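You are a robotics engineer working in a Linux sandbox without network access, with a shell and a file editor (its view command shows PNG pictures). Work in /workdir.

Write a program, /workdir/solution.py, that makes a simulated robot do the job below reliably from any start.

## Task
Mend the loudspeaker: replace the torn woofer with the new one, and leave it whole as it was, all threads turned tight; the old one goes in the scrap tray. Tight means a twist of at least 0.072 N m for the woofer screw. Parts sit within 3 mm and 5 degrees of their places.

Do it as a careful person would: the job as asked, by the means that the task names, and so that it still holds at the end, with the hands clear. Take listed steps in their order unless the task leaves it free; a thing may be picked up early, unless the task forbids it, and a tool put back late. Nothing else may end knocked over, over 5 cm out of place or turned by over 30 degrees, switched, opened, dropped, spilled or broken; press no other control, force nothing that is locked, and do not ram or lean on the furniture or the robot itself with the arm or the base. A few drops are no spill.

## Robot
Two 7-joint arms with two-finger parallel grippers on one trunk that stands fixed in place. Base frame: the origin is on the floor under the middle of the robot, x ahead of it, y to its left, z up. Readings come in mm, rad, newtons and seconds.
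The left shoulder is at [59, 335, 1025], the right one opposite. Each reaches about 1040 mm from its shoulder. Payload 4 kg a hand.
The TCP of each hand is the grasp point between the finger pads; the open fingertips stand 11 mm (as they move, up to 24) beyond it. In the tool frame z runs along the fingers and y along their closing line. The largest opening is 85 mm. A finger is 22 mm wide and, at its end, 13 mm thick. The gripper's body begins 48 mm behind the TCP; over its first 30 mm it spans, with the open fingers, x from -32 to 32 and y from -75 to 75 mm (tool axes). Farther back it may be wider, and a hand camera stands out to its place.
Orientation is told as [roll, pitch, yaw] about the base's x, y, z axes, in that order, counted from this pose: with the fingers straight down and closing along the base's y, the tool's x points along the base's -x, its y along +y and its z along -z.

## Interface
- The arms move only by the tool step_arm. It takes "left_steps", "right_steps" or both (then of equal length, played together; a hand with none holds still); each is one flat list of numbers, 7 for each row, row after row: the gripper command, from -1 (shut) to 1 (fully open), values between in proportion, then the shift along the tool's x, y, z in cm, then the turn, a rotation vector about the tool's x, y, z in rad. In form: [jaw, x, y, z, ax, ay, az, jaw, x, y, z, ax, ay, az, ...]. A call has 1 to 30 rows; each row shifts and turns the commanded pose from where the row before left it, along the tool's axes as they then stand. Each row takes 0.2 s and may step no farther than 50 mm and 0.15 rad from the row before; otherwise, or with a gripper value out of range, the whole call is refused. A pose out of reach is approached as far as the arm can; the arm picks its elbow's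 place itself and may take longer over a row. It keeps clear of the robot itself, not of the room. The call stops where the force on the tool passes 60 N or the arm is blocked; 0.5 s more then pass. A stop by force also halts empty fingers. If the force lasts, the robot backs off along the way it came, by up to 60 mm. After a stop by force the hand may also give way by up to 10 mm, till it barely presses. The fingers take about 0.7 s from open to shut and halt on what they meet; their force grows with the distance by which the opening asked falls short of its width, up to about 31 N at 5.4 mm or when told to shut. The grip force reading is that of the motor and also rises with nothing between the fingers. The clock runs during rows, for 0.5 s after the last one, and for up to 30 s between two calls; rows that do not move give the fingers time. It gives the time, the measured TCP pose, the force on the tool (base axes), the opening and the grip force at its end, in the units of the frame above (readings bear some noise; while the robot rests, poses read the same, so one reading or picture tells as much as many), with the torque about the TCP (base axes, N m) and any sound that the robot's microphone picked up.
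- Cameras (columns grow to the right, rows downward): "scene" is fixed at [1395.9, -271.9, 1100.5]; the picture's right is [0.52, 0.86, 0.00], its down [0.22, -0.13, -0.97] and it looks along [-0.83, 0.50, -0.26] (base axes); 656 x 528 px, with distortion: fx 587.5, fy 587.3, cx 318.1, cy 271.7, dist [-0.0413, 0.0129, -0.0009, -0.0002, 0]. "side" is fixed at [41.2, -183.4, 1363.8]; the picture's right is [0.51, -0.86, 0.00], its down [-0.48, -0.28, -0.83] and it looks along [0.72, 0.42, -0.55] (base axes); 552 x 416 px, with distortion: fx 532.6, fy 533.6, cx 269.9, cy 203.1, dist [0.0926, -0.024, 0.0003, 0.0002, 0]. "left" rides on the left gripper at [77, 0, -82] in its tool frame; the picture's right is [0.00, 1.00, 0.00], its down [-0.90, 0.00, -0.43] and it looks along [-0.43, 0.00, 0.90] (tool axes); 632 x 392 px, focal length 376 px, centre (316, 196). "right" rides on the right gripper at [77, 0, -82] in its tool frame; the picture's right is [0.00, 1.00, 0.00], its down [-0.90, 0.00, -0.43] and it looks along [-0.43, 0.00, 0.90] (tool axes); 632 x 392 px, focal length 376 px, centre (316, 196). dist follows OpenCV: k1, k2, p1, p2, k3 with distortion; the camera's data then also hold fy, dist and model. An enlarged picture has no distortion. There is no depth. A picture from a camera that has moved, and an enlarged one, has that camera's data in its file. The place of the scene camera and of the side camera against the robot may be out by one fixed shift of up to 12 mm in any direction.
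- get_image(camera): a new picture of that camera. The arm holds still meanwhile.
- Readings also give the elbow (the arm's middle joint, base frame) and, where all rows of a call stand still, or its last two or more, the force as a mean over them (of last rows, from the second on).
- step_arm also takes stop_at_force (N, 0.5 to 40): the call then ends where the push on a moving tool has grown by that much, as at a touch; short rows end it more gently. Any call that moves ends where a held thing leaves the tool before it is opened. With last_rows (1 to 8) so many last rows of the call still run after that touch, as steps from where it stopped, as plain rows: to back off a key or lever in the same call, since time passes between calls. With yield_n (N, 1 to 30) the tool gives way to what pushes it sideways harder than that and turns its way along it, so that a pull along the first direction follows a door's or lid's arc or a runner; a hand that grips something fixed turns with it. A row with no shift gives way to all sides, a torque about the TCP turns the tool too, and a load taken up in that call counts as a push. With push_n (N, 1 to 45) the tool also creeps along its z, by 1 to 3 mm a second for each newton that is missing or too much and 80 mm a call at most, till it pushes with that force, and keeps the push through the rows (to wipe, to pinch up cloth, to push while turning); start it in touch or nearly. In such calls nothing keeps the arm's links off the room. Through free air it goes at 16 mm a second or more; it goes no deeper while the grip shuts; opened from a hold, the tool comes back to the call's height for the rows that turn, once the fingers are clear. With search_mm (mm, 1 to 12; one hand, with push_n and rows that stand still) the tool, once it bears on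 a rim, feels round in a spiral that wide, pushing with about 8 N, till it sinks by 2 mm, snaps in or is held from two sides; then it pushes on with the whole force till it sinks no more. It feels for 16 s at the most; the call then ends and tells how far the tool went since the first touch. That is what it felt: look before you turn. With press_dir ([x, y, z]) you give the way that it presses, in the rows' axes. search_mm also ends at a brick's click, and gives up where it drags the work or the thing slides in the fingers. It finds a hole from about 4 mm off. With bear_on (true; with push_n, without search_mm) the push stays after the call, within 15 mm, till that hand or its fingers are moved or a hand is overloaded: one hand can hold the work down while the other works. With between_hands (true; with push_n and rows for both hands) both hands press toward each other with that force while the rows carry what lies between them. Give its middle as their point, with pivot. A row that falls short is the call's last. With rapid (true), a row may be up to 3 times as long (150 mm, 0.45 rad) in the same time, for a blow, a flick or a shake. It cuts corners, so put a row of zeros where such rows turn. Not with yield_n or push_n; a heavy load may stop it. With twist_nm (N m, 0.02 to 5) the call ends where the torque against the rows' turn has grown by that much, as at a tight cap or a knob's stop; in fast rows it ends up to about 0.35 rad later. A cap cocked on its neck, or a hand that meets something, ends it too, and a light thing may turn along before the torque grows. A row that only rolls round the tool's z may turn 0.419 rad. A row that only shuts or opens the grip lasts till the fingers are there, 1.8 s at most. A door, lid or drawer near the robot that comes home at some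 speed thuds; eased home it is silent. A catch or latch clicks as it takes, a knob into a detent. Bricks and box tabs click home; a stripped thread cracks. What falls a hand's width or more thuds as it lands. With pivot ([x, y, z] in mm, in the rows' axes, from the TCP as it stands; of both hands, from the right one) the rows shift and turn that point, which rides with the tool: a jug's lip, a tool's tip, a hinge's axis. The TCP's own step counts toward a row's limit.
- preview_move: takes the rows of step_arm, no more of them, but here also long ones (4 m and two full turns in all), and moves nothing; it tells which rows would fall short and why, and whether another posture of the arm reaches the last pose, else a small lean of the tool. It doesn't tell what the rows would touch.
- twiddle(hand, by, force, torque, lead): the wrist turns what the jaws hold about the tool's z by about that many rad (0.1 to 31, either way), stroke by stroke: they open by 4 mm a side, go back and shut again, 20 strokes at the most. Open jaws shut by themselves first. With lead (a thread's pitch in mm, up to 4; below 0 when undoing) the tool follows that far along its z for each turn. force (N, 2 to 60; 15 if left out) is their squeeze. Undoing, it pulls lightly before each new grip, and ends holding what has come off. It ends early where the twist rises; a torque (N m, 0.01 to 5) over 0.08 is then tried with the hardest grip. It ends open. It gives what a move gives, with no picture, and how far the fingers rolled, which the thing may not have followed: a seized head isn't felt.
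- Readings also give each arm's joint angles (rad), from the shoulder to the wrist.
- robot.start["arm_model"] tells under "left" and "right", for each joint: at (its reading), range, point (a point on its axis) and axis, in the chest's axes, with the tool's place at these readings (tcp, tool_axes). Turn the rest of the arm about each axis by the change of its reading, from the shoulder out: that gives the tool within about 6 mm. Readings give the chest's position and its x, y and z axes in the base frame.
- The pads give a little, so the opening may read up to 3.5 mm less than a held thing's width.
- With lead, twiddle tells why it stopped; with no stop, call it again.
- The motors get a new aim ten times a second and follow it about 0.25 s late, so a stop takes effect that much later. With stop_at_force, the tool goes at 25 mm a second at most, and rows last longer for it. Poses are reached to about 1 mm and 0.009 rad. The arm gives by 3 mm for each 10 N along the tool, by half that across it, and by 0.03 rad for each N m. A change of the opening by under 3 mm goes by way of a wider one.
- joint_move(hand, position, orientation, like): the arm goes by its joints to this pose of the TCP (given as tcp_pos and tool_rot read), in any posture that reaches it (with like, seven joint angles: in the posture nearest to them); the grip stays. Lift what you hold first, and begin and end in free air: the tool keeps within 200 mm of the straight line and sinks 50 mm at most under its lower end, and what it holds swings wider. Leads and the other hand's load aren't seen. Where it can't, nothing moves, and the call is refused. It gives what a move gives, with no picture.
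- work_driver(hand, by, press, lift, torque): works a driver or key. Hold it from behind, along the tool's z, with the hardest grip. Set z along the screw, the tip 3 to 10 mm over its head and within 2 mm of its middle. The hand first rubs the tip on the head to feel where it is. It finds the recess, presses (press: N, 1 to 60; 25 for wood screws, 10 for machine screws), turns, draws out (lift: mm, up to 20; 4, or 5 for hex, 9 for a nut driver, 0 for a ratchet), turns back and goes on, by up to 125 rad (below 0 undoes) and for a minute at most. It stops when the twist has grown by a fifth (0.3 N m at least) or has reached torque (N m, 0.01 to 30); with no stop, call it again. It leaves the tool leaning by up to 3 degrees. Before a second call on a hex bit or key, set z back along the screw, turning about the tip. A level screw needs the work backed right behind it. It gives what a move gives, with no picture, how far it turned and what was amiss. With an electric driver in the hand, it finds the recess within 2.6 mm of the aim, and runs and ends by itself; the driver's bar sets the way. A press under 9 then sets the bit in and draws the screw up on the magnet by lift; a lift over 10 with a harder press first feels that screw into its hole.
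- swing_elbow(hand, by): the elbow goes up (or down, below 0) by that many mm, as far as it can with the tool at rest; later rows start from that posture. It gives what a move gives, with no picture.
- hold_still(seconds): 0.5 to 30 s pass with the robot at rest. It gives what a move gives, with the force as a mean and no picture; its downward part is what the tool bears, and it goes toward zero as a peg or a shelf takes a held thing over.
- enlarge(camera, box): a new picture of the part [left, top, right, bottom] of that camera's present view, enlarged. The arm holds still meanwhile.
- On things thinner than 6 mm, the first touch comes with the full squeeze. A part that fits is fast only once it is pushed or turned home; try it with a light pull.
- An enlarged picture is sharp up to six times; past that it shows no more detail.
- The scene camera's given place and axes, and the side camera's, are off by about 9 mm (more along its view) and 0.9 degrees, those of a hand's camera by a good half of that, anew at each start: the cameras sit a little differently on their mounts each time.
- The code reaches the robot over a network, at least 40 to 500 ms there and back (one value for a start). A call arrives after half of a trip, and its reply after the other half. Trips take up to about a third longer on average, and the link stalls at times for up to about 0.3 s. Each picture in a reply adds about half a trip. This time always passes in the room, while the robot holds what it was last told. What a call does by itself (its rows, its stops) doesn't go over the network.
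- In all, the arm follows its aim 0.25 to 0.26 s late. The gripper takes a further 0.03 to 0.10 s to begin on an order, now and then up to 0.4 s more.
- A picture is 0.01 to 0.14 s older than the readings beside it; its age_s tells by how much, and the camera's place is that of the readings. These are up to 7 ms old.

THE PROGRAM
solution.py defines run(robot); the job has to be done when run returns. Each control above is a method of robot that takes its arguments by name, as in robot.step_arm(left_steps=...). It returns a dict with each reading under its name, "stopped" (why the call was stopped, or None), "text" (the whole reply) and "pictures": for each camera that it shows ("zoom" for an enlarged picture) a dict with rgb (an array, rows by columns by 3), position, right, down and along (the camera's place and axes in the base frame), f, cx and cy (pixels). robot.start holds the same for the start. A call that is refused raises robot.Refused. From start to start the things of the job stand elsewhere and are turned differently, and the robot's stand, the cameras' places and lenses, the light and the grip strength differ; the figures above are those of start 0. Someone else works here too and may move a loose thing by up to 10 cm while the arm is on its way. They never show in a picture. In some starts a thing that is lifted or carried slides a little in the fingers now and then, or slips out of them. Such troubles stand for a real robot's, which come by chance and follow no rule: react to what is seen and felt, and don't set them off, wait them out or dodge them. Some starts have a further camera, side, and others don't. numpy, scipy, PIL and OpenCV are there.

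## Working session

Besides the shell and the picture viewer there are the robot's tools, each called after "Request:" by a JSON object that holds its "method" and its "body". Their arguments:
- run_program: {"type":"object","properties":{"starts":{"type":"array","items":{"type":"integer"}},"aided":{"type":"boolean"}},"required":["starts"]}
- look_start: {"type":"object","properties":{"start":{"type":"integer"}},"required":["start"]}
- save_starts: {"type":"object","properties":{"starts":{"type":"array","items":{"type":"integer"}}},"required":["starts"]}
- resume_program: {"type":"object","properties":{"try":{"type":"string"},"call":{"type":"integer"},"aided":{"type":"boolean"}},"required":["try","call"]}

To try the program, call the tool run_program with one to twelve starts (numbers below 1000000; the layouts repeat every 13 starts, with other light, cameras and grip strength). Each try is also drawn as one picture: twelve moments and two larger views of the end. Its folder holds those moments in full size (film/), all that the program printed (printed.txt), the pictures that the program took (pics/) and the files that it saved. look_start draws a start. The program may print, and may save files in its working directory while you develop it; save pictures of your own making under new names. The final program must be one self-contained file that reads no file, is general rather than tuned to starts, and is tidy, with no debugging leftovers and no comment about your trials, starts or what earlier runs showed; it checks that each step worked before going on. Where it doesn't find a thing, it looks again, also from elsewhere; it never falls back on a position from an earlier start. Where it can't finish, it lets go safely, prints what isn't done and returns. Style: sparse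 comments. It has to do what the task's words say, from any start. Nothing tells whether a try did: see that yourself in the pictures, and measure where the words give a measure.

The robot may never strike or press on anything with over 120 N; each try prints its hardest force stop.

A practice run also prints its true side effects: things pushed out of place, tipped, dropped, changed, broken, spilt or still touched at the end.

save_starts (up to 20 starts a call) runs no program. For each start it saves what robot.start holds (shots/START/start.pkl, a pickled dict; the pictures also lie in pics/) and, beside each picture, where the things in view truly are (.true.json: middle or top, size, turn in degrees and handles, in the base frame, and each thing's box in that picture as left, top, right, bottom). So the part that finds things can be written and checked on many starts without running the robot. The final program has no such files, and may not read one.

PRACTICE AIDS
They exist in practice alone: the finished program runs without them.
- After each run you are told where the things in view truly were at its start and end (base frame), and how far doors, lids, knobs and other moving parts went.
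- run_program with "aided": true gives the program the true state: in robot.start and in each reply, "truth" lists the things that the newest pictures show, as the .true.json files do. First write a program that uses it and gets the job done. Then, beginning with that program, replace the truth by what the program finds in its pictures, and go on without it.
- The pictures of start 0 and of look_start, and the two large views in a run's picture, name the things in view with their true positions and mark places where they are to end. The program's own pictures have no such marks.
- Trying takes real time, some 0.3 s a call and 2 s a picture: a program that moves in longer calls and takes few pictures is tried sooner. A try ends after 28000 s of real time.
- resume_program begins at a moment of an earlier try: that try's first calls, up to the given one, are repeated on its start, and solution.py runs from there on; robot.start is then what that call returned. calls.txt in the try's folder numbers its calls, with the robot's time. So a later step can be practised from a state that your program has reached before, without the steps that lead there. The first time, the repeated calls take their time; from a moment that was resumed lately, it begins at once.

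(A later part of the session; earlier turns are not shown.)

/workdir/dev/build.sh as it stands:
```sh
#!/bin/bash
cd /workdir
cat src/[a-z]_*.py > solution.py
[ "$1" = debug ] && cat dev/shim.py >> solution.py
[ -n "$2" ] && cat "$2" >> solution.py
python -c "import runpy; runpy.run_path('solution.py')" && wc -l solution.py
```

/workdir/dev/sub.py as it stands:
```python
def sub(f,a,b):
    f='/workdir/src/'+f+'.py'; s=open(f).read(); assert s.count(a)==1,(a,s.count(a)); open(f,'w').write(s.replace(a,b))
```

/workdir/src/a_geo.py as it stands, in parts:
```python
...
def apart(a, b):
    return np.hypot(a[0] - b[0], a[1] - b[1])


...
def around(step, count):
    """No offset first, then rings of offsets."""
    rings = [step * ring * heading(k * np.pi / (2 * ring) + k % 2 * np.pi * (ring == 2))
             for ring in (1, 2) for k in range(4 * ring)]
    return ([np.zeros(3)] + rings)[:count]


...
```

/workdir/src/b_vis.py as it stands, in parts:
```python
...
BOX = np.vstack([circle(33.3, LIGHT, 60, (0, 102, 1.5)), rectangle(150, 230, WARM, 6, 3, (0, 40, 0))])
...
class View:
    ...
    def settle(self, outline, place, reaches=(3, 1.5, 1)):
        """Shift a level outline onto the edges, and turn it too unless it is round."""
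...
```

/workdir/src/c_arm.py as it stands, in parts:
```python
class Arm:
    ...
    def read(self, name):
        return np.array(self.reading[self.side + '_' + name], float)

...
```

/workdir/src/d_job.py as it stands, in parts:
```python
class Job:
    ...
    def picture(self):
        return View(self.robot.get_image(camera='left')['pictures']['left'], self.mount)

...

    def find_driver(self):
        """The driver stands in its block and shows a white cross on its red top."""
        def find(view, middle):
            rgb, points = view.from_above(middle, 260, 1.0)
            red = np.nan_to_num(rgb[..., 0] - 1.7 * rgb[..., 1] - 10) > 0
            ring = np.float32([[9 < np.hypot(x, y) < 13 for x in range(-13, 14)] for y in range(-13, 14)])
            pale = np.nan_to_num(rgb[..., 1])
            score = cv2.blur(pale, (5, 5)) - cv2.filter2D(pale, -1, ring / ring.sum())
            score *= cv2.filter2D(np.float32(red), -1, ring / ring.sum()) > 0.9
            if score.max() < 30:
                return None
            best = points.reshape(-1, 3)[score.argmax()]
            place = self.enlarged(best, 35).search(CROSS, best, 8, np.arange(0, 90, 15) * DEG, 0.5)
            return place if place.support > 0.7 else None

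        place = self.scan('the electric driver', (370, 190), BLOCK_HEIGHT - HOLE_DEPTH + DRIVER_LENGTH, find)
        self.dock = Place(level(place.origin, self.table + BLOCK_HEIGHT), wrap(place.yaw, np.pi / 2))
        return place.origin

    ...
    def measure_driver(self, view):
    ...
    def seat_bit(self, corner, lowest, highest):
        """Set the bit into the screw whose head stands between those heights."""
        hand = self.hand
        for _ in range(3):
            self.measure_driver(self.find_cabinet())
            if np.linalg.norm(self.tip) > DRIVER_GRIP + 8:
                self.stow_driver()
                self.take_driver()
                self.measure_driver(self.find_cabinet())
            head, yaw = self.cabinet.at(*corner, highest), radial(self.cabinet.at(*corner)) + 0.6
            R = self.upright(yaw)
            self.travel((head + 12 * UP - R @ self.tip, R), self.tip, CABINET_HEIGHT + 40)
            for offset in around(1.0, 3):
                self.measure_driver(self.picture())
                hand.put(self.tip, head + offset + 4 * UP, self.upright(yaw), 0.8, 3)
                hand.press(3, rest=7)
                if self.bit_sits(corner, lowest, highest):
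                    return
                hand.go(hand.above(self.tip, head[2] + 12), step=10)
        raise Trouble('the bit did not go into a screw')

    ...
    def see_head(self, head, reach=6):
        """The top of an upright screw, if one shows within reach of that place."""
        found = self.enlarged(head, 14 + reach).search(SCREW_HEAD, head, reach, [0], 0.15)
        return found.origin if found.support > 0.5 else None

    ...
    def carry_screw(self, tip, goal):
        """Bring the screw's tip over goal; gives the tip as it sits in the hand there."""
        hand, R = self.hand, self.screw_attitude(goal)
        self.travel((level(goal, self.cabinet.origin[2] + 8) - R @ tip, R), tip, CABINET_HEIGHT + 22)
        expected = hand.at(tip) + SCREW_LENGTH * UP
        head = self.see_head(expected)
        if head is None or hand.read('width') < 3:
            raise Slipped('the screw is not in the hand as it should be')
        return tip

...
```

View /workdir/view/a.png

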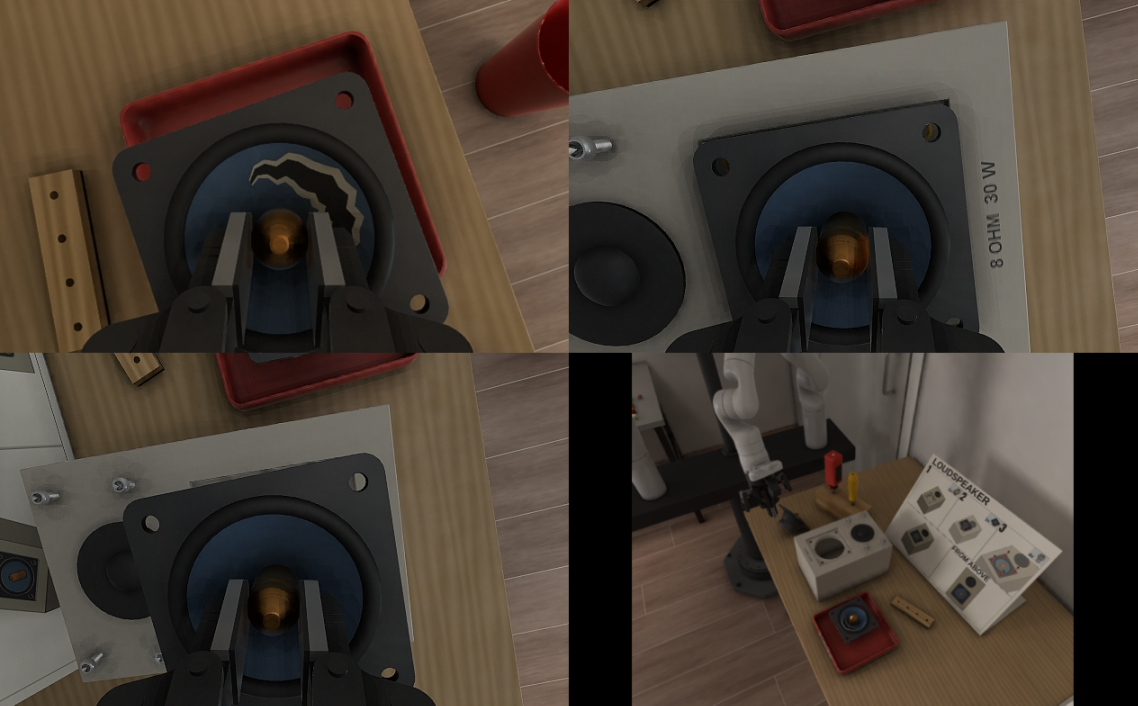

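```bash
cd /workdir; cat dev/show.py; python - <<'E'
exec(open('dev/sub.py').read())
sub('d_job','''            for offset in around(1.0, 3):
                self.measure_driver(self.picture())
''','''            for offset in around(1.0, 3):
                view = self.picture()
                self.measure_driver(view)
                if not self.cabinet_stayed(view):
                    break
''')
sub('d_job','''    def find_driver(self):''','''    def cabinet_stayed(self, view):
        found = view.settle(BOX, self.cabinet, (4, 1.5, 1))
        return found.support > 0.07 and apart(found.origin, self.cabinet.origin) < 3

    def find_driver(self):''')
sub('d_job','''        head = self.see_head(expected)
''','''        head = self.see_head(expected)
        self.cabinet_stayed(self.picture())
''')
E
dev/build.sh debug
```

```text
import pickle,sys,cv2,numpy as np
def load(run): return pickle.load(open(f'/workdir/runs/{run}/data.pkl','rb'))
def sheet(ims,cols,out='/workdir/view/a.png',sc=1):
    h=max(i.shape[0] for i in ims); w=max(i.shape[1] for i in ims)
    M=np.zeros((((len(ims)+cols-1)//cols)*h,cols*w,3),np.uint8)
    for i,im in enumerate(ims): M[(i//cols)*h:(i//cols)*h+im.shape[0],(i%cols)*w:(i%cols)*w+im.shape[1]]=im
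    if sc!=1: M=cv2.resize(M,None,fx=sc,fy=sc,interpolation=cv2.INTER_AREA)
    cv2.imwrite(out,M[:,:,::-1])
if __name__=='__main__':
    ims=[]
    for run in sys.argv[1].split(','):
        L=load(run)
        for tag in sys.argv[2].split(','):
            ims+= [e['pic']['rgb'] for e in L if e['tag']==tag][:1]
    sheet(ims,int(sys.argv[3]),sc=float(sys.argv[4]) if len(sys.argv)>4 else 1)
1025 solution.py
```

Request:
{"method": "run_program", "body": {"starts": [46,47,48,49,50,51,52,53,54,55,56,58], "aided": true}}

```text
start 46: the program ran to its end; ended at 617 s after 368 calls; force stops 0; side effects: none; picture: runs/026_start46/film.png
truly, at the start (base frame, mm): spare loudspeaker middle [628.0, 111.0, 806.0], turned -5.0 degrees; new woofer middle [397.0, 51.0, 773.0], turned -85.0 degrees; woofer screw middle [583.0, 35.0, 867.0], turned -5.0 degrees; woofer screw middle [589.0, 113.0, 867.0], turned -5.0 degrees; woofer screw middle [660.0, 29.0, 867.0], turned -5.0 degrees; woofer screw middle [667.0, 107.0, 867.0], turned -5.0 degrees; torn woofer middle [625.0, 71.0, 853.0], turned -5.0 degrees; scrap tray top [835.0, 75.0, 744.0], turned 0.0 degrees; electric cross screwdriver middle [362.0, 248.0, 899.0], turned -14.0 degrees; cross screwdriver middle [443.0, 227.0, 841.0], turned -14.0 degrees; way bar (green end pushed in: it drives in; red: o middle [363.0, 252.0, 848.0], slid to -5.0 (shut -5.0, open 5.0); electric cross screwdriver shaft middle [362.0, 247.0, 795.0], turned to -0.0 degrees (shut 0.0, open 360.0); tool block middle [403.0, 237.0, 775.0], turned -14.0 degrees; leaflet middle [762.0, 408.0, 873.0], turned -7.0 degrees
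truly, at the end (base frame, mm): spare loudspeaker middle [628.0, 111.0, 806.0], turned -5.0 degrees; new woofer middle [625.0, 70.0, 853.0], turned -95.0 degrees; woofer screw middle [583.0, 35.0, 867.0], turned -10.0 degrees; woofer screw middle [589.0, 113.0, 867.0], turned -55.0 degrees; woofer screw middle [660.0, 29.0, 867.0], turned -30.0 degrees; woofer screw middle [667.0, 106.0, 867.0], turned 77.0 degrees; torn woofer middle [818.0, 79.0, 777.0], turned 1.0 degrees; scrap tray top [835.0, 75.0, 744.0], turned 0.0 degrees; cross screwdriver middle [443.0, 227.0, 841.0], turned -14.0 degrees; electric cross screwdriver middle [359.0, 247.0, 899.0], turned -14.0 degrees; way bar (green end pushed in: it drives in; red: o middle [362.0, 252.0, 849.0], slid to -5.0 (shut -5.0, open 5.0); tool block middle [403.0, 237.0, 775.0], turned -14.0 degrees; electric cross screwdriver shaft middle [362.0, 248.0, 795.0], turned to 6032.0 degrees (shut 0.0, open 360.0); scrap tray middle [835.0, 75.0, 755.0], turned 0.0 degrees; leaflet middle [762.0, 408.0, 873.0], turned -7.0 degrees; screw stand middle [837.0, 228.0, 746.0], turned -7.0 degrees
truly, parts that move: way bar (green end pushed in: it drives in; red: o slides from -5 (shut) to 5 (open) mm: -5 at the start, -5 to 5 on the way, -5 at the end; electric cross screwdriver shaft turns from 0 (shut) to 360 (open) degrees: -0 at the start, -0 to 15567.5 on the way, 6032 at the end
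done

start 47: the program ran to its end; ended at 511 s after 315 calls; force stops 0; side effects: none; picture: runs/026_start47/film.png
truly, at the start (base frame, mm): spare loudspeaker middle [634.0, 77.0, 806.0], turned -10.0 degrees; new woofer middle [408.0, 4.0, 773.0], turned 174.0 degrees; woofer screw middle [583.0, 5.0, 867.0], turned -10.0 degrees; woofer screw middle [596.0, 82.0, 867.0], turned -10.0 degrees; woofer screw middle [660.0, -8.0, 867.0], turned -10.0 degrees; woofer screw middle [673.0, 69.0, 867.0], turned -10.0 degrees; torn woofer middle [628.0, 37.0, 853.0], turned -10.0 degrees; scrap tray top [835.0, 25.0, 744.0], turned 0.0 degrees; electric cross screwdriver middle [376.0, 206.0, 899.0], turned 26.0 degrees; cross screwdriver middle [451.0, 242.0, 841.0], turned 26.0 degrees; way bar (green end pushed in: it drives in; red: o middle [374.0, 210.0, 848.0], slid to -5.0 (shut -5.0, open 5.0); electric cross screwdriver shaft middle [376.0, 205.0, 795.0], turned to -0.0 degrees (shut 0.0, open 360.0); tool block middle [414.0, 224.0, 775.0], turned 26.0 degrees
truly, at the end (base frame, mm): spare loudspeaker middle [634.0, 77.0, 806.0], turned -10.0 degrees; new woofer middle [627.0, 37.0, 853.0], turned 169.0 degrees; woofer screw middle [582.0, 6.0, 872.0], turned -47.0 degrees; woofer screw middle [595.0, 83.0, 872.0], turned -57.0 degrees; woofer screw middle [659.0, -8.0, 872.0], turned 69.0 degrees; woofer screw middle [672.0, 69.0, 872.0], turned 53.0 degrees; torn woofer middle [818.0, 32.0, 777.0], turned -4.0 degrees; scrap tray top [835.0, 25.0, 744.0], turned 0.0 degrees; cross screwdriver middle [451.0, 243.0, 841.0], turned 26.0 degrees; electric cross screwdriver shaft middle [387.0, 118.0, 761.0], turned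 to 17029.2 degrees (shut 0.0, open 360.0); way bar (green end pushed in: it drives in; red: o middle [434.0, 93.0, 761.0], slid to -5.0 (shut -5.0, open 5.0); electric cross screwdriver middle [474.0, 62.0, 761.0], turned -53.0 degrees; tool block middle [414.0, 224.0, 775.0], turned 26.0 degrees
truly, parts that move: way bar (green end pushed in: it drives in; red: o slides from -5 (shut) to 5 (open) mm: -5 at the start, -5 to -5 on the way, -5 at the end; electric cross screwdriver shaft turns from 0 (shut) to 360 (open) degrees: -0 at the start, -0 to 17029.2 on the way, 17029.2 at the end
not done: the hand lost what it held

start 48: the program ran to its end; ended at 656 s after 418 calls; force stops 0; side effects: none; picture: runs/026_start48/film.png
truly, at the start (base frame, mm): spare loudspeaker middle [640.0, 227.0, 806.0], turned -5.0 degrees; new woofer middle [401.0, 87.0, 773.0], turned 69.0 degrees; woofer screw middle [594.0, 151.0, 867.0], turned -5.0 degrees; woofer screw middle [601.0, 229.0, 867.0], turned -5.0 degrees; woofer screw middle [672.0, 144.0, 867.0], turned -5.0 degrees; woofer screw middle [679.0, 222.0, 867.0], turned -5.0 degrees; torn woofer middle [637.0, 187.0, 853.0], turned -5.0 degrees; scrap tray top [835.0, 125.0, 744.0], turned 0.0 degrees; electric cross screwdriver middle [346.0, 206.0, 899.0], turned -1.0 degrees; cross screwdriver middle [429.0, 204.0, 841.0], turned -1.0 degrees; leaflet middle [672.0, 508.0, 873.0], turned 11.0 degrees; way bar (green end pushed in: it drives in; red: o middle [345.0, 211.0, 848.0], slid to -5.0 (shut -5.0, open 5.0); tool block middle [388.0, 204.0, 775.0], turned -1.0 degrees
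truly, at the end (base frame, mm): spare loudspeaker middle [640.0, 226.0, 806.0], turned -5.0 degrees; new woofer middle [637.0, 186.0, 853.0], turned 85.0 degrees; woofer screw middle [594.0, 151.0, 867.0], turned -35.0 degrees; woofer screw middle [601.0, 229.0, 867.0], turned 178.0 degrees; woofer screw middle [672.0, 144.0, 867.0], turned -81.0 degrees; woofer screw middle [679.0, 222.0, 867.0], turned -141.0 degrees; torn woofer middle [818.0, 128.0, 777.0], turned -5.0 degrees; scrap tray top [835.0, 125.0, 744.0], turned 0.0 degrees; cross screwdriver middle [429.0, 205.0, 841.0], turned -1.0 degrees; electric cross screwdriver middle [348.0, 205.0, 899.0], turned 0.0 degrees; way bar (green end pushed in: it drives in; red: o middle [347.0, 210.0, 848.0], slid to -5.0 (shut -5.0, open 5.0); tool block middle [388.0, 204.0, 775.0], turned -1.0 degrees; leaflet middle [672.0, 508.0, 873.0], turned 11.0 degrees; screw stand middle [802.0, 282.0, 746.0], turned 12.0 degrees; scrap tray middle [835.0, 125.0, 755.0], turned 0.0 degrees
truly, parts that move: way bar (green end pushed in: it drives in; red: o slides from -5 (shut) to 5 (open) mm: -5 at the start, -5 to 5 on the way, -5 at the end; electric cross screwdriver shaft turns from 0 (shut) to 360 (open) degrees: -0 at the start, -0 to 15840.6 on the way, 6705.8 at the end
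done

start 49: the program ran to its end; ended at 660 s after 422 calls; force stops 0; side effects: none; picture: runs/026_start49/film.png
truly, at the start (base frame, mm): spare loudspeaker middle [634.0, 25.0, 806.0], turned 10.0 degrees; new woofer middle [376.0, -28.0, 773.0], turned -70.0 degrees; woofer screw middle [610.0, -60.0, 867.0], turned 10.0 degrees; woofer screw middle [596.0, 17.0, 867.0], turned 10.0 degrees; woofer screw middle [687.0, -46.0, 867.0], turned 10.0 degrees; woofer screw middle [673.0, 31.0, 867.0], turned 10.0 degrees; torn woofer middle [641.0, -15.0, 853.0], turned 10.0 degrees; scrap tray top [835.0, -25.0, 744.0], turned 0.0 degrees; electric cross screwdriver middle [379.0, 178.0, 899.0], turned -16.0 degrees; cross screwdriver middle [459.0, 154.0, 841.0], turned -16.0 degrees; way bar (green end pushed in: it drives in; red: o middle [380.0, 183.0, 848.0], slid to -5.0 (shut -5.0, open 5.0); electric cross screwdriver shaft middle [379.0, 178.0, 795.0], turned to -0.0 degrees (shut 0.0, open 360.0); tool block middle [419.0, 166.0, 775.0], turned -16.0 degrees; leaflet middle [760.0, 357.0, 873.0], turned -4.0 degrees; screw stand middle [811.0, 141.0, 746.0], turned 19.0 degrees
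truly, at the end (base frame, mm): spare loudspeaker middle [634.0, 24.0, 806.0], turned 10.0 degrees; new woofer middle [641.0, -16.0, 853.0], turned -80.0 degrees; woofer screw middle [609.0, -61.0, 867.0], turned 134.0 degrees; woofer screw middle [596.0, 16.0, 867.0], turned -56.0 degrees; woofer screw middle [686.0, -47.0, 867.0], turned 67.0 degrees; woofer screw middle [672.0, 30.0, 867.0], turned -147.0 degrees; torn woofer middle [820.0, -17.0, 777.0], turned 18.0 degrees; scrap tray top [835.0, -25.0, 744.0], turned 0.0 degrees; cross screwdriver middle [459.0, 154.0, 841.0], turned -16.0 degrees; electric cross screwdriver middle [380.0, 175.0, 899.0], turned -16.0 degrees; way bar (green end pushed in: it drives in; red: o middle [381.0, 181.0, 849.0], slid to -5.0 (shut -5.0, open 5.0); tool block middle [419.0, 166.0, 775.0], turned -16.0 degrees; electric cross screwdriver shaft middle [379.0, 177.0, 795.0], turned to 6526.3 degrees (shut 0.0, open 360.0); scrap tray middle [835.0, -25.0, 755.0], turned 0.0 degrees; screw stand middle [811.0, 141.0, 746.0], turned 19.0 degrees; leaflet middle [760.0, 357.0, 873.0], turned -4.0 degrees
truly, parts that move: way bar (green end pushed in: it drives in; red: o slides from -5 (shut) to 5 (open) mm: -5 at the start, -5 to 5 on the way, -5 at the end; electric cross screwdriver shaft turns from 0 (shut) to 360 (open) degrees: -0 at the start, -0 to 15722.9 on the way, 6526.3 at the end
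done

start 50: the program ran to its end; ended at 343 s after 194 calls; force stops 0; side effects: none; picture: runs/026_start50/film.png
truly, at the start (base frame, mm): spare loudspeaker middle [646.0, 46.0, 806.0], turned 6.0 degrees; new woofer middle [379.0, -31.0, 773.0], turned 40.0 degrees; woofer screw middle [615.0, -37.0, 867.0], turned 6.0 degrees; woofer screw middle [607.0, 41.0, 867.0], turned 6.0 degrees; woofer screw middle [693.0, -28.0, 867.0], turned 6.0 degrees; woofer screw middle [685.0, 49.0, 867.0], turned 6.0 degrees; torn woofer middle [650.0, 6.0, 853.0], turned 6.0 degrees; scrap tray top [835.0, 25.0, 744.0], turned 0.0 degrees; electric cross screwdriver middle [350.0, 110.0, 899.0], turned 25.0 degrees; cross screwdriver middle [426.0, 144.0, 841.0], turned 25.0 degrees; way bar (green end pushed in: it drives in; red: o middle [348.0, 114.0, 848.0], slid to -5.0 (shut -5.0, open 5.0); electric cross screwdriver shaft middle [351.0, 109.0, 795.0], turned to -0.0 degrees (shut 0.0, open 360.0); tool block middle [389.0, 127.0, 775.0], turned 25.0 degrees
truly, at the end (base frame, mm): spare loudspeaker middle [646.0, 46.0, 806.0], turned 6.0 degrees; new woofer middle [379.0, -31.0, 773.0], turned 40.0 degrees; woofer screw middle [585.0, 85.0, 878.0], turned 39.0 degrees; woofer screw middle [581.0, 135.0, 878.0], turned 176.0 degrees; torn woofer middle [818.0, 31.0, 777.0], turned 13.0 degrees; scrap tray top [835.0, 25.0, 744.0], turned 0.0 degrees; scrap tray middle [835.0, 25.0, 755.0], turned 0.0 degrees; screw stand middle [859.0, 157.0, 746.0], turned 2.0 degrees; high c piano key middle [1106.0, 15.0, 749.0], turned -1.0 degrees; leaflet middle [728.0, 390.0, 873.0], turned -18.0 degrees; a piano key middle [1159.0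, 15.0, 749.0], turned -2.0 degrees; black piano key middle [1155.0, 160.0, 754.0], turned 2.0 degrees; cross screwdriver middle [426.0, 145.0, 841.0], turned 25.0 degrees; d piano key middle [1212.0, 15.0, 749.0], turned -2.0 degrees; black piano key middle [1205.0, 160.0, 754.0], turned -2.0 degrees; tool block middle [389.0, 127.0, 775.0], turned 25.0 degrees
truly, parts that move: way bar (green end pushed in: it drives in; red: o slides from -5 (shut) to 5 (open) mm: -5 at the start, -5 to -5 on the way, -5 at the end; electric cross screwdriver shaft turns from 0 (shut) to 360 (open) degrees: -0 at the start, -0 to 18079.8 on the way, 18079.7 at the end
not done: the torn woofer is not seen in the tray

start 51: the program ran to its end; ended at 718 s after 455 calls; force stops 0; side effects: none; picture: runs/026_start51/film.png
truly, at the start (base frame, mm): spare loudspeaker middle [646.0, 226.0, 806.0], turned -5.0 degrees; new woofer middle [409.0, 104.0, 773.0], turned -173.0 degrees; woofer screw middle [600.0, 150.0, 867.0], turned -5.0 degrees; woofer screw middle [607.0, 228.0, 867.0], turned -5.0 degrees; woofer screw middle [677.0, 143.0, 867.0], turned -5.0 degrees; woofer screw middle [684.0, 221.0, 867.0], turned -5.0 degrees; torn woofer middle [642.0, 186.0, 853.0], turned -5.0 degrees; scrap tray top [835.0, 125.0, 744.0], turned 0.0 degrees; electric cross screwdriver middle [353.0, 263.0, 899.0], turned 15.0 degrees; cross screwdriver middle [434.0, 284.0, 841.0], turned 15.0 degrees; way bar (green end pushed in: it drives in; red: o middle [352.0, 268.0, 848.0], slid to -5.0 (shut -5.0, open 5.0); electric cross screwdriver shaft middle [353.0, 262.0, 795.0], turned to -0.0 degrees (shut 0.0, open 360.0); tool block middle [394.0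, 273.0, 775.0], turned 15.0 degrees; leaflet middle [770.0, 472.0, 873.0], turned -3.0 degrees
truly, at the end (base frame, mm): spare loudspeaker middle [644.0, 226.0, 806.0], turned -6.0 degrees; new woofer middle [640.0, 187.0, 853.0], turned 174.0 degrees; woofer screw middle [598.0, 151.0, 867.0], turned 94.0 degrees; woofer screw middle [605.0, 229.0, 867.0], turned 68.0 degrees; woofer screw middle [675.0, 144.0, 867.0], turned -77.0 degrees; woofer screw middle [683.0, 221.0, 867.0], turned 65.0 degrees; torn woofer middle [817.0, 129.0, 777.0], turned -5.0 degrees; scrap tray top [835.0, 125.0, 744.0], turned 0.0 degrees; cross screwdriver middle [434.0, 283.0, 841.0], turned 15.0 degrees; electric cross screwdriver middle [350.0, 265.0, 899.0], turned 15.0 degrees; way bar (green end pushed in: it drives in; red: o middle [350.0, 269.0, 848.0], slid to -5.0 (shut -5.0, open 5.0); leaflet middle [770.0, 472.0, 873.0], turned -3.0 degrees; tool block middle [394.0, 274.0, 775.0], turned 15.0 degrees; scrap tray middle [835.0, 125.0, 755.0], turned 0.0 degrees; screw stand middle [861.0, 295.0, 746.0], turned 16.0 degrees
truly, parts that move: way bar (green end pushed in: it drives in; red: o slides from -5 (shut) to 5 (open) mm: -5 at the start, -5 to 5 on the way, -5 at the end; electric cross screwdriver shaft turns from 0 (shut) to 360 (open) degrees: -0 at the start, -0.5 to 16447.4 on the way, 7279.5 at the end
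done

start 52: the program ran to its end; ended at 594 s after 379 calls; force stops 0; side effects: none; picture: runs/026_start52/film.png
truly, at the start (base frame, mm): spare loudspeaker middle [666.0, 184.0, 806.0], turned 2.0 degrees; new woofer middle [462.0, 99.0, 773.0], turned -99.0 degrees; woofer screw middle [630.0, 104.0, 867.0], turned 2.0 degrees; woofer screw middle [627.0, 182.0, 867.0], turned 2.0 degrees; woofer screw middle [708.0, 106.0, 867.0], turned 2.0 degrees; woofer screw middle [705.0, 184.0, 867.0], turned 2.0 degrees; torn woofer middle [667.0, 144.0, 853.0], turned 2.0 degrees; scrap tray top [885.0, 125.0, 744.0], turned 0.0 degrees; electric cross screwdriver middle [426.0, 289.0, 899.0], turned -8.0 degrees; way bar (green end pushed in: it drives in; red: o middle [427.0, 293.0, 848.0], slid to -5.0 (shut -5.0, open 5.0); cross screwdriver middle [509.0, 276.0, 841.0], turned -8.0 degrees; electric cross screwdriver shaft middle [426.0, 288.0, 795.0], turned to -0.0 degrees (shut 0.0, open 360.0); tool block middle [468.0, 282.0, 775.0], turned -8.0 degrees
truly, at the end (base frame, mm): spare loudspeaker middle [666.0, 184.0, 806.0], turned 2.0 degrees; new woofer middle [666.0, 144.0, 853.0], turned -88.0 degrees; woofer screw middle [629.0, 104.0, 867.0], turned 91.0 degrees; woofer screw middle [627.0, 182.0, 867.0], turned -41.0 degrees; woofer screw middle [707.0, 106.0, 867.0], turned 157.0 degrees; woofer screw middle [705.0, 184.0, 867.0], turned 11.0 degrees; torn woofer middle [867.0, 129.0, 777.0], turned 5.0 degrees; scrap tray top [885.0, 125.0, 744.0], turned 0.0 degrees; cross screwdriver middle [508.0, 276.0, 841.0], turned -8.0 degrees; electric cross screwdriver middle [424.0, 290.0, 899.0], turned -7.0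 degrees; way bar (green end pushed in: it drives in; red: o middle [425.0, 294.0, 848.0], slid to -5.0 (shut -5.0, open 5.0); tool block middle [467.0, 282.0, 775.0], turned -8.0 degrees; electric cross screwdriver shaft middle [425.0, 288.0, 795.0], turned to 6828.7 degrees (shut 0.0, open 360.0); screw stand middle [831.0, 318.0, 746.0], turned 5.0 degrees; leaflet middle [777.0, 476.0, 873.0], turned 5.0 degrees; scrap tray middle [885.0, 125.0, 755.0], turned 0.0 degrees
truly, parts that move: way bar (green end pushed in: it drives in; red: o slides from -5 (shut) to 5 (open) mm: -5 at the start, -5 to 5 on the way, -5 at the end; electric cross screwdriver shaft turns from 0 (shut) to 360 (open) degrees: -0 at the start, -0 to 16094.3 on the way, 6828.7 at the end
done

start 53: the program ran to its end; ended at 836 s after 458 calls; force stops 0; side effects: none; picture: runs/026_start53/film.png
truly, at the start (base frame, mm): spare loudspeaker middle [634.0, 93.0, 806.0], turned 2.0 degrees; new woofer middle [437.0, -4.0, 773.0], turned 90.0 degrees; woofer screw middle [597.0, 13.0, 867.0], turned 2.0 degrees; woofer screw middle [595.0, 91.0, 867.0], turned 2.0 degrees; woofer screw middle [675.0, 15.0, 867.0], turned 2.0 degrees; woofer screw middle [673.0, 93.0, 867.0], turned 2.0 degrees; torn woofer middle [635.0, 53.0, 853.0], turned 2.0 degrees; scrap tray top [835.0, 25.0, 744.0], turned 0.0 degrees; electric cross screwdriver middle [362.0, 232.0, 899.0], turned 5.0 degrees; cross screwdriver middle [445.0, 238.0, 841.0], turned 5.0 degrees; way bar (green end pushed in: it drives in; red: o middle [361.0, 237.0, 848.0], slid to -5.0 (shut -5.0, open 5.0); electric cross screwdriver shaft middle [362.0, 231.0, 795.0], turned to -0.0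 degrees (shut 0.0, open 360.0); tool block middle [404.0, 235.0, 775.0], turned 5.0 degrees
truly, at the end (base frame, mm): spare loudspeaker middle [634.0, 93.0, 806.0], turned 2.0 degrees; new woofer middle [635.0, 52.0, 853.0], turned 91.0 degrees; woofer screw middle [597.0, 13.0, 867.0], turned -107.0 degrees; woofer screw middle [595.0, 91.0, 867.0], turned -84.0 degrees; woofer screw middle [675.0, 15.0, 867.0], turned 87.0 degrees; woofer screw middle [673.0, 93.0, 867.0], turned -159.0 degrees; torn woofer middle [819.0, 33.0, 777.0], turned 6.0 degrees; cross screwdriver middle [445.0, 238.0, 841.0], turned 5.0 degrees; electric cross screwdriver middle [364.0, 231.0, 899.0], turned 4.0 degrees; way bar (green end pushed in: it drives in; red: o middle [363.0, 237.0, 848.0], slid to -5.0 (shut -5.0, open 5.0); tool block middle [404.0, 235.0, 775.0], turned 5.0 degrees; electric cross screwdriver shaft middle [362.0, 232.0, 795.0], turned to 7638.0 degrees (shut 0.0, open 360.0); scrap tray middle [835.0, 25.0, 755.0], turned 0.0 degrees; screw stand middle [855.0, 183.0, 746.0], turned -7.0 degrees; leaflet middle [816.0, 370.0, 873.0], turned -6.0 degrees
truly, parts that move: way bar (green end pushed in: it drives in; red: o slides from -5 (shut) to 5 (open) mm: -5 at the start, -5 to 5 on the way, -5 at the end; electric cross screwdriver shaft turns from 0 (shut) to 360 (open) degrees: -0 at the start, -0 to 17082.7 on the way, 7638 at the end
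done

start 54: the program ran to its end; ended at 400 s after 264 calls; force stops 0; side effects: none; picture: runs/026_start54/film.png
truly, at the start (base frame, mm): spare loudspeaker middle [627.0, 62.0, 806.0], turned 3.0 degrees; new woofer middle [450.0, 13.0, 773.0], turned 150.0 degrees; woofer screw middle [593.0, -19.0, 867.0], turned 3.0 degrees; woofer screw middle [589.0, 58.0, 867.0], turned 3.0 degrees; woofer screw middle [671.0, -15.0, 867.0], turned 3.0 degrees; woofer screw middle [666.0, 63.0, 867.0], turned 3.0 degrees; torn woofer middle [630.0, 22.0, 853.0], turned 3.0 degrees; scrap tray top [835.0, 25.0, 744.0], turned 0.0 degrees; cross screwdriver middle [423.0, 211.0, 841.0], turned 34.0 degrees; electric cross screwdriver middle [353.0, 166.0, 899.0], turned 34.0 degrees; way bar (green end pushed in: it drives in; red: o middle [350.0, 169.0, 848.0], slid to -5.0 (shut -5.0, open 5.0); tool block middle [388.0, 188.0, 775.0], turned 34.0 degrees; electric cross screwdriver shaft middle [353.0, 165.0, 795.0], turned to -0.0 degrees (shut 0.0, open 360.0); leaflet middle [868.0, 351.0, 873.0], turned -7.0 degrees
truly, at the end (base frame, mm): spare loudspeaker middle [628.0, 61.0, 806.0], turned 3.0 degrees; new woofer middle [630.0, 22.0, 853.0], turned -176.0 degrees; woofer screw middle [593.0, -20.0, 872.0], turned 44.0 degrees; woofer screw middle [568.0, 154.0, 878.0], turned 130.0 degrees; woofer screw middle [669.0, -14.0, 871.0], turned 3.0 degrees; woofer screw middle [678.0, 159.0, 878.0], turned -26.0 degrees; torn woofer middle [819.0, 30.0, 777.0], turned 10.0 degrees; scrap tray top [835.0, 25.0, 744.0], turned 0.0 degrees; scrap tray middle [835.0, 25.0, 755.0], turned 0.0 degrees; screw stand middle [867.0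, 182.0, 746.0], turned 4.0 degrees; cross screwdriver middle [422.0, 212.0, 841.0], turned 34.0 degrees; electric cross screwdriver middle [352.0, 165.0, 899.0], turned 34.0 degrees; tool block middle [388.0, 188.0, 775.0], turned 34.0 degrees; leaflet middle [868.0, 351.0, 873.0], turned -7.0 degrees
truly, parts that move: way bar (green end pushed in: it drives in; red: o slides from -5 (shut) to 5 (open) mm: -5 at the start, -5 to -5 on the way, -5 at the end; electric cross screwdriver shaft turns from 0 (shut) to 360 (open) degrees: -0 at the start, -0 to 15948.9 on the way, 15948.9 at the end
not done: the hand lost what it held

start 55: the program ran to its end; ended at 718 s after 440 calls; force stops 0; side effects: none; picture: runs/026_start55/film.png
truly, at the start (base frame, mm): spare loudspeaker middle [682.0, 142.0, 806.0], turned 0.0 degrees; new woofer middle [503.0, 65.0, 773.0], turned -152.0 degrees; woofer screw middle [643.0, 63.0, 867.0], turned 0.0 degrees; woofer screw middle [643.0, 141.0, 867.0], turned 0.0 degrees; woofer screw middle [721.0, 63.0, 867.0], turned 0.0 degrees; woofer screw middle [721.0, 141.0, 867.0], turned 0.0 degrees; torn woofer middle [682.0, 102.0, 853.0], turned 0.0 degrees; scrap tray top [885.0, 75.0, 744.0], turned 0.0 degrees; electric cross screwdriver middle [439.0, 231.0, 899.0], turned 22.0 degrees; way bar (green end pushed in: it drives in; red: o middle [438.0, 236.0, 848.0], slid to -5.0 (shut -5.0, open 5.0); cross screwdriver middle [517.0, 261.0, 841.0], turned 22.0 degrees; electric cross screwdriver shaft middle [439.0, 231.0, 795.0], turned to -0.0 degrees (shut 0.0, open 360.0); tool block middle [479.0, 246.0, 775.0], turned 22.0 degrees
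truly, at the end (base frame, mm): spare loudspeaker middle [681.0, 142.0, 806.0], turned -1.0 degrees; new woofer middle [681.0, 103.0, 853.0], turned 179.0 degrees; woofer screw middle [641.0, 63.0, 867.0], turned -87.0 degrees; woofer screw middle [642.0, 141.0, 867.0], turned -39.0 degrees; woofer screw middle [719.0, 63.0, 867.0], turned 55.0 degrees; woofer screw middle [720.0, 141.0, 867.0], turned -33.0 degrees; torn woofer middle [867.0, 80.0, 777.0], turned 2.0 degrees; scrap tray top [885.0, 75.0, 744.0], turned 0.0 degrees; cross screwdriver middle [516.0, 263.0, 841.0], turned 21.0 degrees; electric cross screwdriver middle [437.0, 232.0, 899.0], turned 22.0 degrees; way bar (green end pushed in: it drives in; red: o middle [436.0, 236.0, 848.0], slid to -5.0 (shut -5.0, open 5.0); tool block middle [478.0, 247.0, 775.0], turned 21.0 degrees; electric cross screwdriver shaft middle [438.0, 231.0, 795.0], turned to 7205.2 degrees (shut 0.0, open 360.0); scrap tray middle [885.0, 75.0, 755.0], turned 0.0 degrees; leaflet middle [826.0, 439.0, 873.0], turned 6.0 degrees; screw stand middle [904.0, 243.0, 746.0], turned 24.0 degrees
truly, parts that move: way bar (green end pushed in: it drives in; red: o slides from -5 (shut) to 5 (open) mm: -5 at the start, -5 to 5 on the way, -5 at the end; electric cross screwdriver shaft turns from 0 (shut) to 360 (open) degrees: -0 at the start, -0 to 16245.3 on the way, 7205.2 at the end
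done

start 56: the program ran to its end; ended at 685 s after 440 calls; force stops 0; side effects: none; picture: runs/026_start56/film.png
truly, at the start (base frame, mm): spare loudspeaker middle [633.0, 41.0, 806.0], turned -10.0 degrees; new woofer middle [409.0, -37.0, 773.0], turned -136.0 degrees; woofer screw middle [581.0, -30.0, 867.0], turned -10.0 degrees; woofer screw middle [594.0, 47.0, 867.0], turned -10.0 degrees; woofer screw middle [658.0, -43.0, 867.0], turned -10.0 degrees; woofer screw middle [671.0, 34.0, 867.0], turned -10.0 degrees; torn woofer middle [626.0, 2.0, 853.0], turned -10.0 degrees; scrap tray top [835.0, -25.0, 744.0], turned 0.0 degrees; electric cross screwdriver middle [380.0, 166.0, 899.0], turned -2.0 degrees; cross screwdriver middle [463.0, 161.0, 841.0], turned -2.0 degrees; way bar (green end pushed in: it drives in; red: o middle [380.0, 170.0, 848.0], slid to -5.0 (shut -5.0, open 5.0); electric cross screwdriver shaft middle [380.0, 165.0, 795.0], turned to -0.0 degrees (shut 0.0, open 360.0); tool block middle [422.0, 163.0, 775.0], turned -2.0 degrees
truly, at the end (base frame, mm): spare loudspeaker middle [633.0, 41.0, 806.0], turned -10.0 degrees; new woofer middle [627.0, 1.0, 853.0], turned -100.0 degrees; woofer screw middle [582.0, -31.0, 867.0], turned -169.0 degrees; woofer screw middle [595.0, 46.0, 867.0], turned -106.0 degrees; woofer screw middle [659.0, -44.0, 867.0], turned 57.0 degrees; woofer screw middle [672.0, 33.0, 867.0], turned -125.0 degrees; torn woofer middle [819.0, -19.0, 777.0], turned -5.0 degrees; scrap tray top [835.0, -25.0, 744.0], turned 0.0 degrees; cross screwdriver middle [463.0, 163.0, 841.0], turned -2.0 degrees; electric cross screwdriver middle [381.0, 165.0, 899.0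], turned -3.0 degrees; way bar (green end pushed in: it drives in; red: o middle [381.0, 170.0, 848.0], slid to -5.0 (shut -5.0, open 5.0); tool block middle [422.0, 163.0, 775.0], turned -2.0 degrees; electric cross screwdriver shaft middle [380.0, 165.0, 795.0], turned to 6670.0 degrees (shut 0.0, open 360.0); screw stand middle [807.0, 106.0, 746.0], turned -2.0 degrees; scrap tray middle [835.0, -25.0, 755.0], turned 0.0 degrees
truly, parts that move: way bar (green end pushed in: it drives in; red: o slides from -5 (shut) to 5 (open) mm: -5 at the start, -5 to 5 on the way, -5 at the end; electric cross screwdriver shaft turns from 0 (shut) to 360 (open) degrees: -0 at the start, -0 to 15958.3 on the way, 6670 at the end
done

start 58: the program ran to its end; ended at 597 s after 309 calls; force stops 0; side effects: speaker tools power on the floor; picture: runs/026_start58/film.png
truly, at the start (base frame, mm): spare loudspeaker middle [639.0, 80.0, 806.0], turned 0.0 degrees; new woofer middle [441.0, 21.0, 773.0], turned -177.0 degrees; woofer screw middle [600.0, 1.0, 867.0], turned 0.0 degrees; woofer screw middle [600.0, 79.0, 867.0], turned 0.0 degrees; woofer screw middle [678.0, 1.0, 867.0], turned 0.0 degrees; woofer screw middle [678.0, 79.0, 867.0], turned 0.0 degrees; torn woofer middle [639.0, 40.0, 853.0], turned 0.0 degrees; scrap tray top [835.0, 25.0, 744.0], turned 0.0 degrees; electric cross screwdriver middle [379.0, 214.0, 899.0], turned -16.0 degrees; cross screwdriver middle [459.0, 191.0, 841.0], turned -16.0 degrees; way bar (green end pushed in: it drives in; red: o middle [380.0, 219.0, 848.0], slid to -5.0 (shut -5.0, open 5.0); electric cross screwdriver shaft middle [378.0, 214.0, 795.0], turned to -0.0 degrees (shut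 0.0, open 360.0); tool block middle [419.0, 202.0, 775.0], turned -16.0 degrees; leaflet middle [731.0, 419.0, 873.0], turned -9.0 degrees
truly, at the end (base frame, mm): spare loudspeaker middle [639.0, 80.0, 806.0], turned 0.0 degrees; new woofer middle [639.0, 40.0, 853.0], turned 180.0 degrees; woofer screw middle [600.0, 0.0, 872.0], turned -167.0 degrees; woofer screw middle [600.0, 78.0, 872.0], turned 42.0 degrees; woofer screw middle [678.0, 1.0, 872.0], turned -166.0 degrees; woofer screw middle [678.0, 79.0, 872.0], turned -55.0 degrees; torn woofer middle [819.0, 30.0, 777.0], turned 5.0 degrees; scrap tray top [835.0, 25.0, 744.0], turned 0.0 degrees; cross screwdriver middle [459.0, 191.0, 841.0], turned -16.0 degrees; tool block middle [419.0, 202.0, 775.0], turned -16.0 degrees
truly, parts that move: way bar (green end pushed in: it drives in; red: o slides from -5 (shut) to 5 (open) mm: -5 at the start, -5 to -5 on the way, -5 at the end; electric cross screwdriver shaft turns from 0 (shut) to 360 (open) degrees: -0 at the start, -0.3 to 18067.3 on the way, 18067.1 at the end
not done: the hand lost what it held
```

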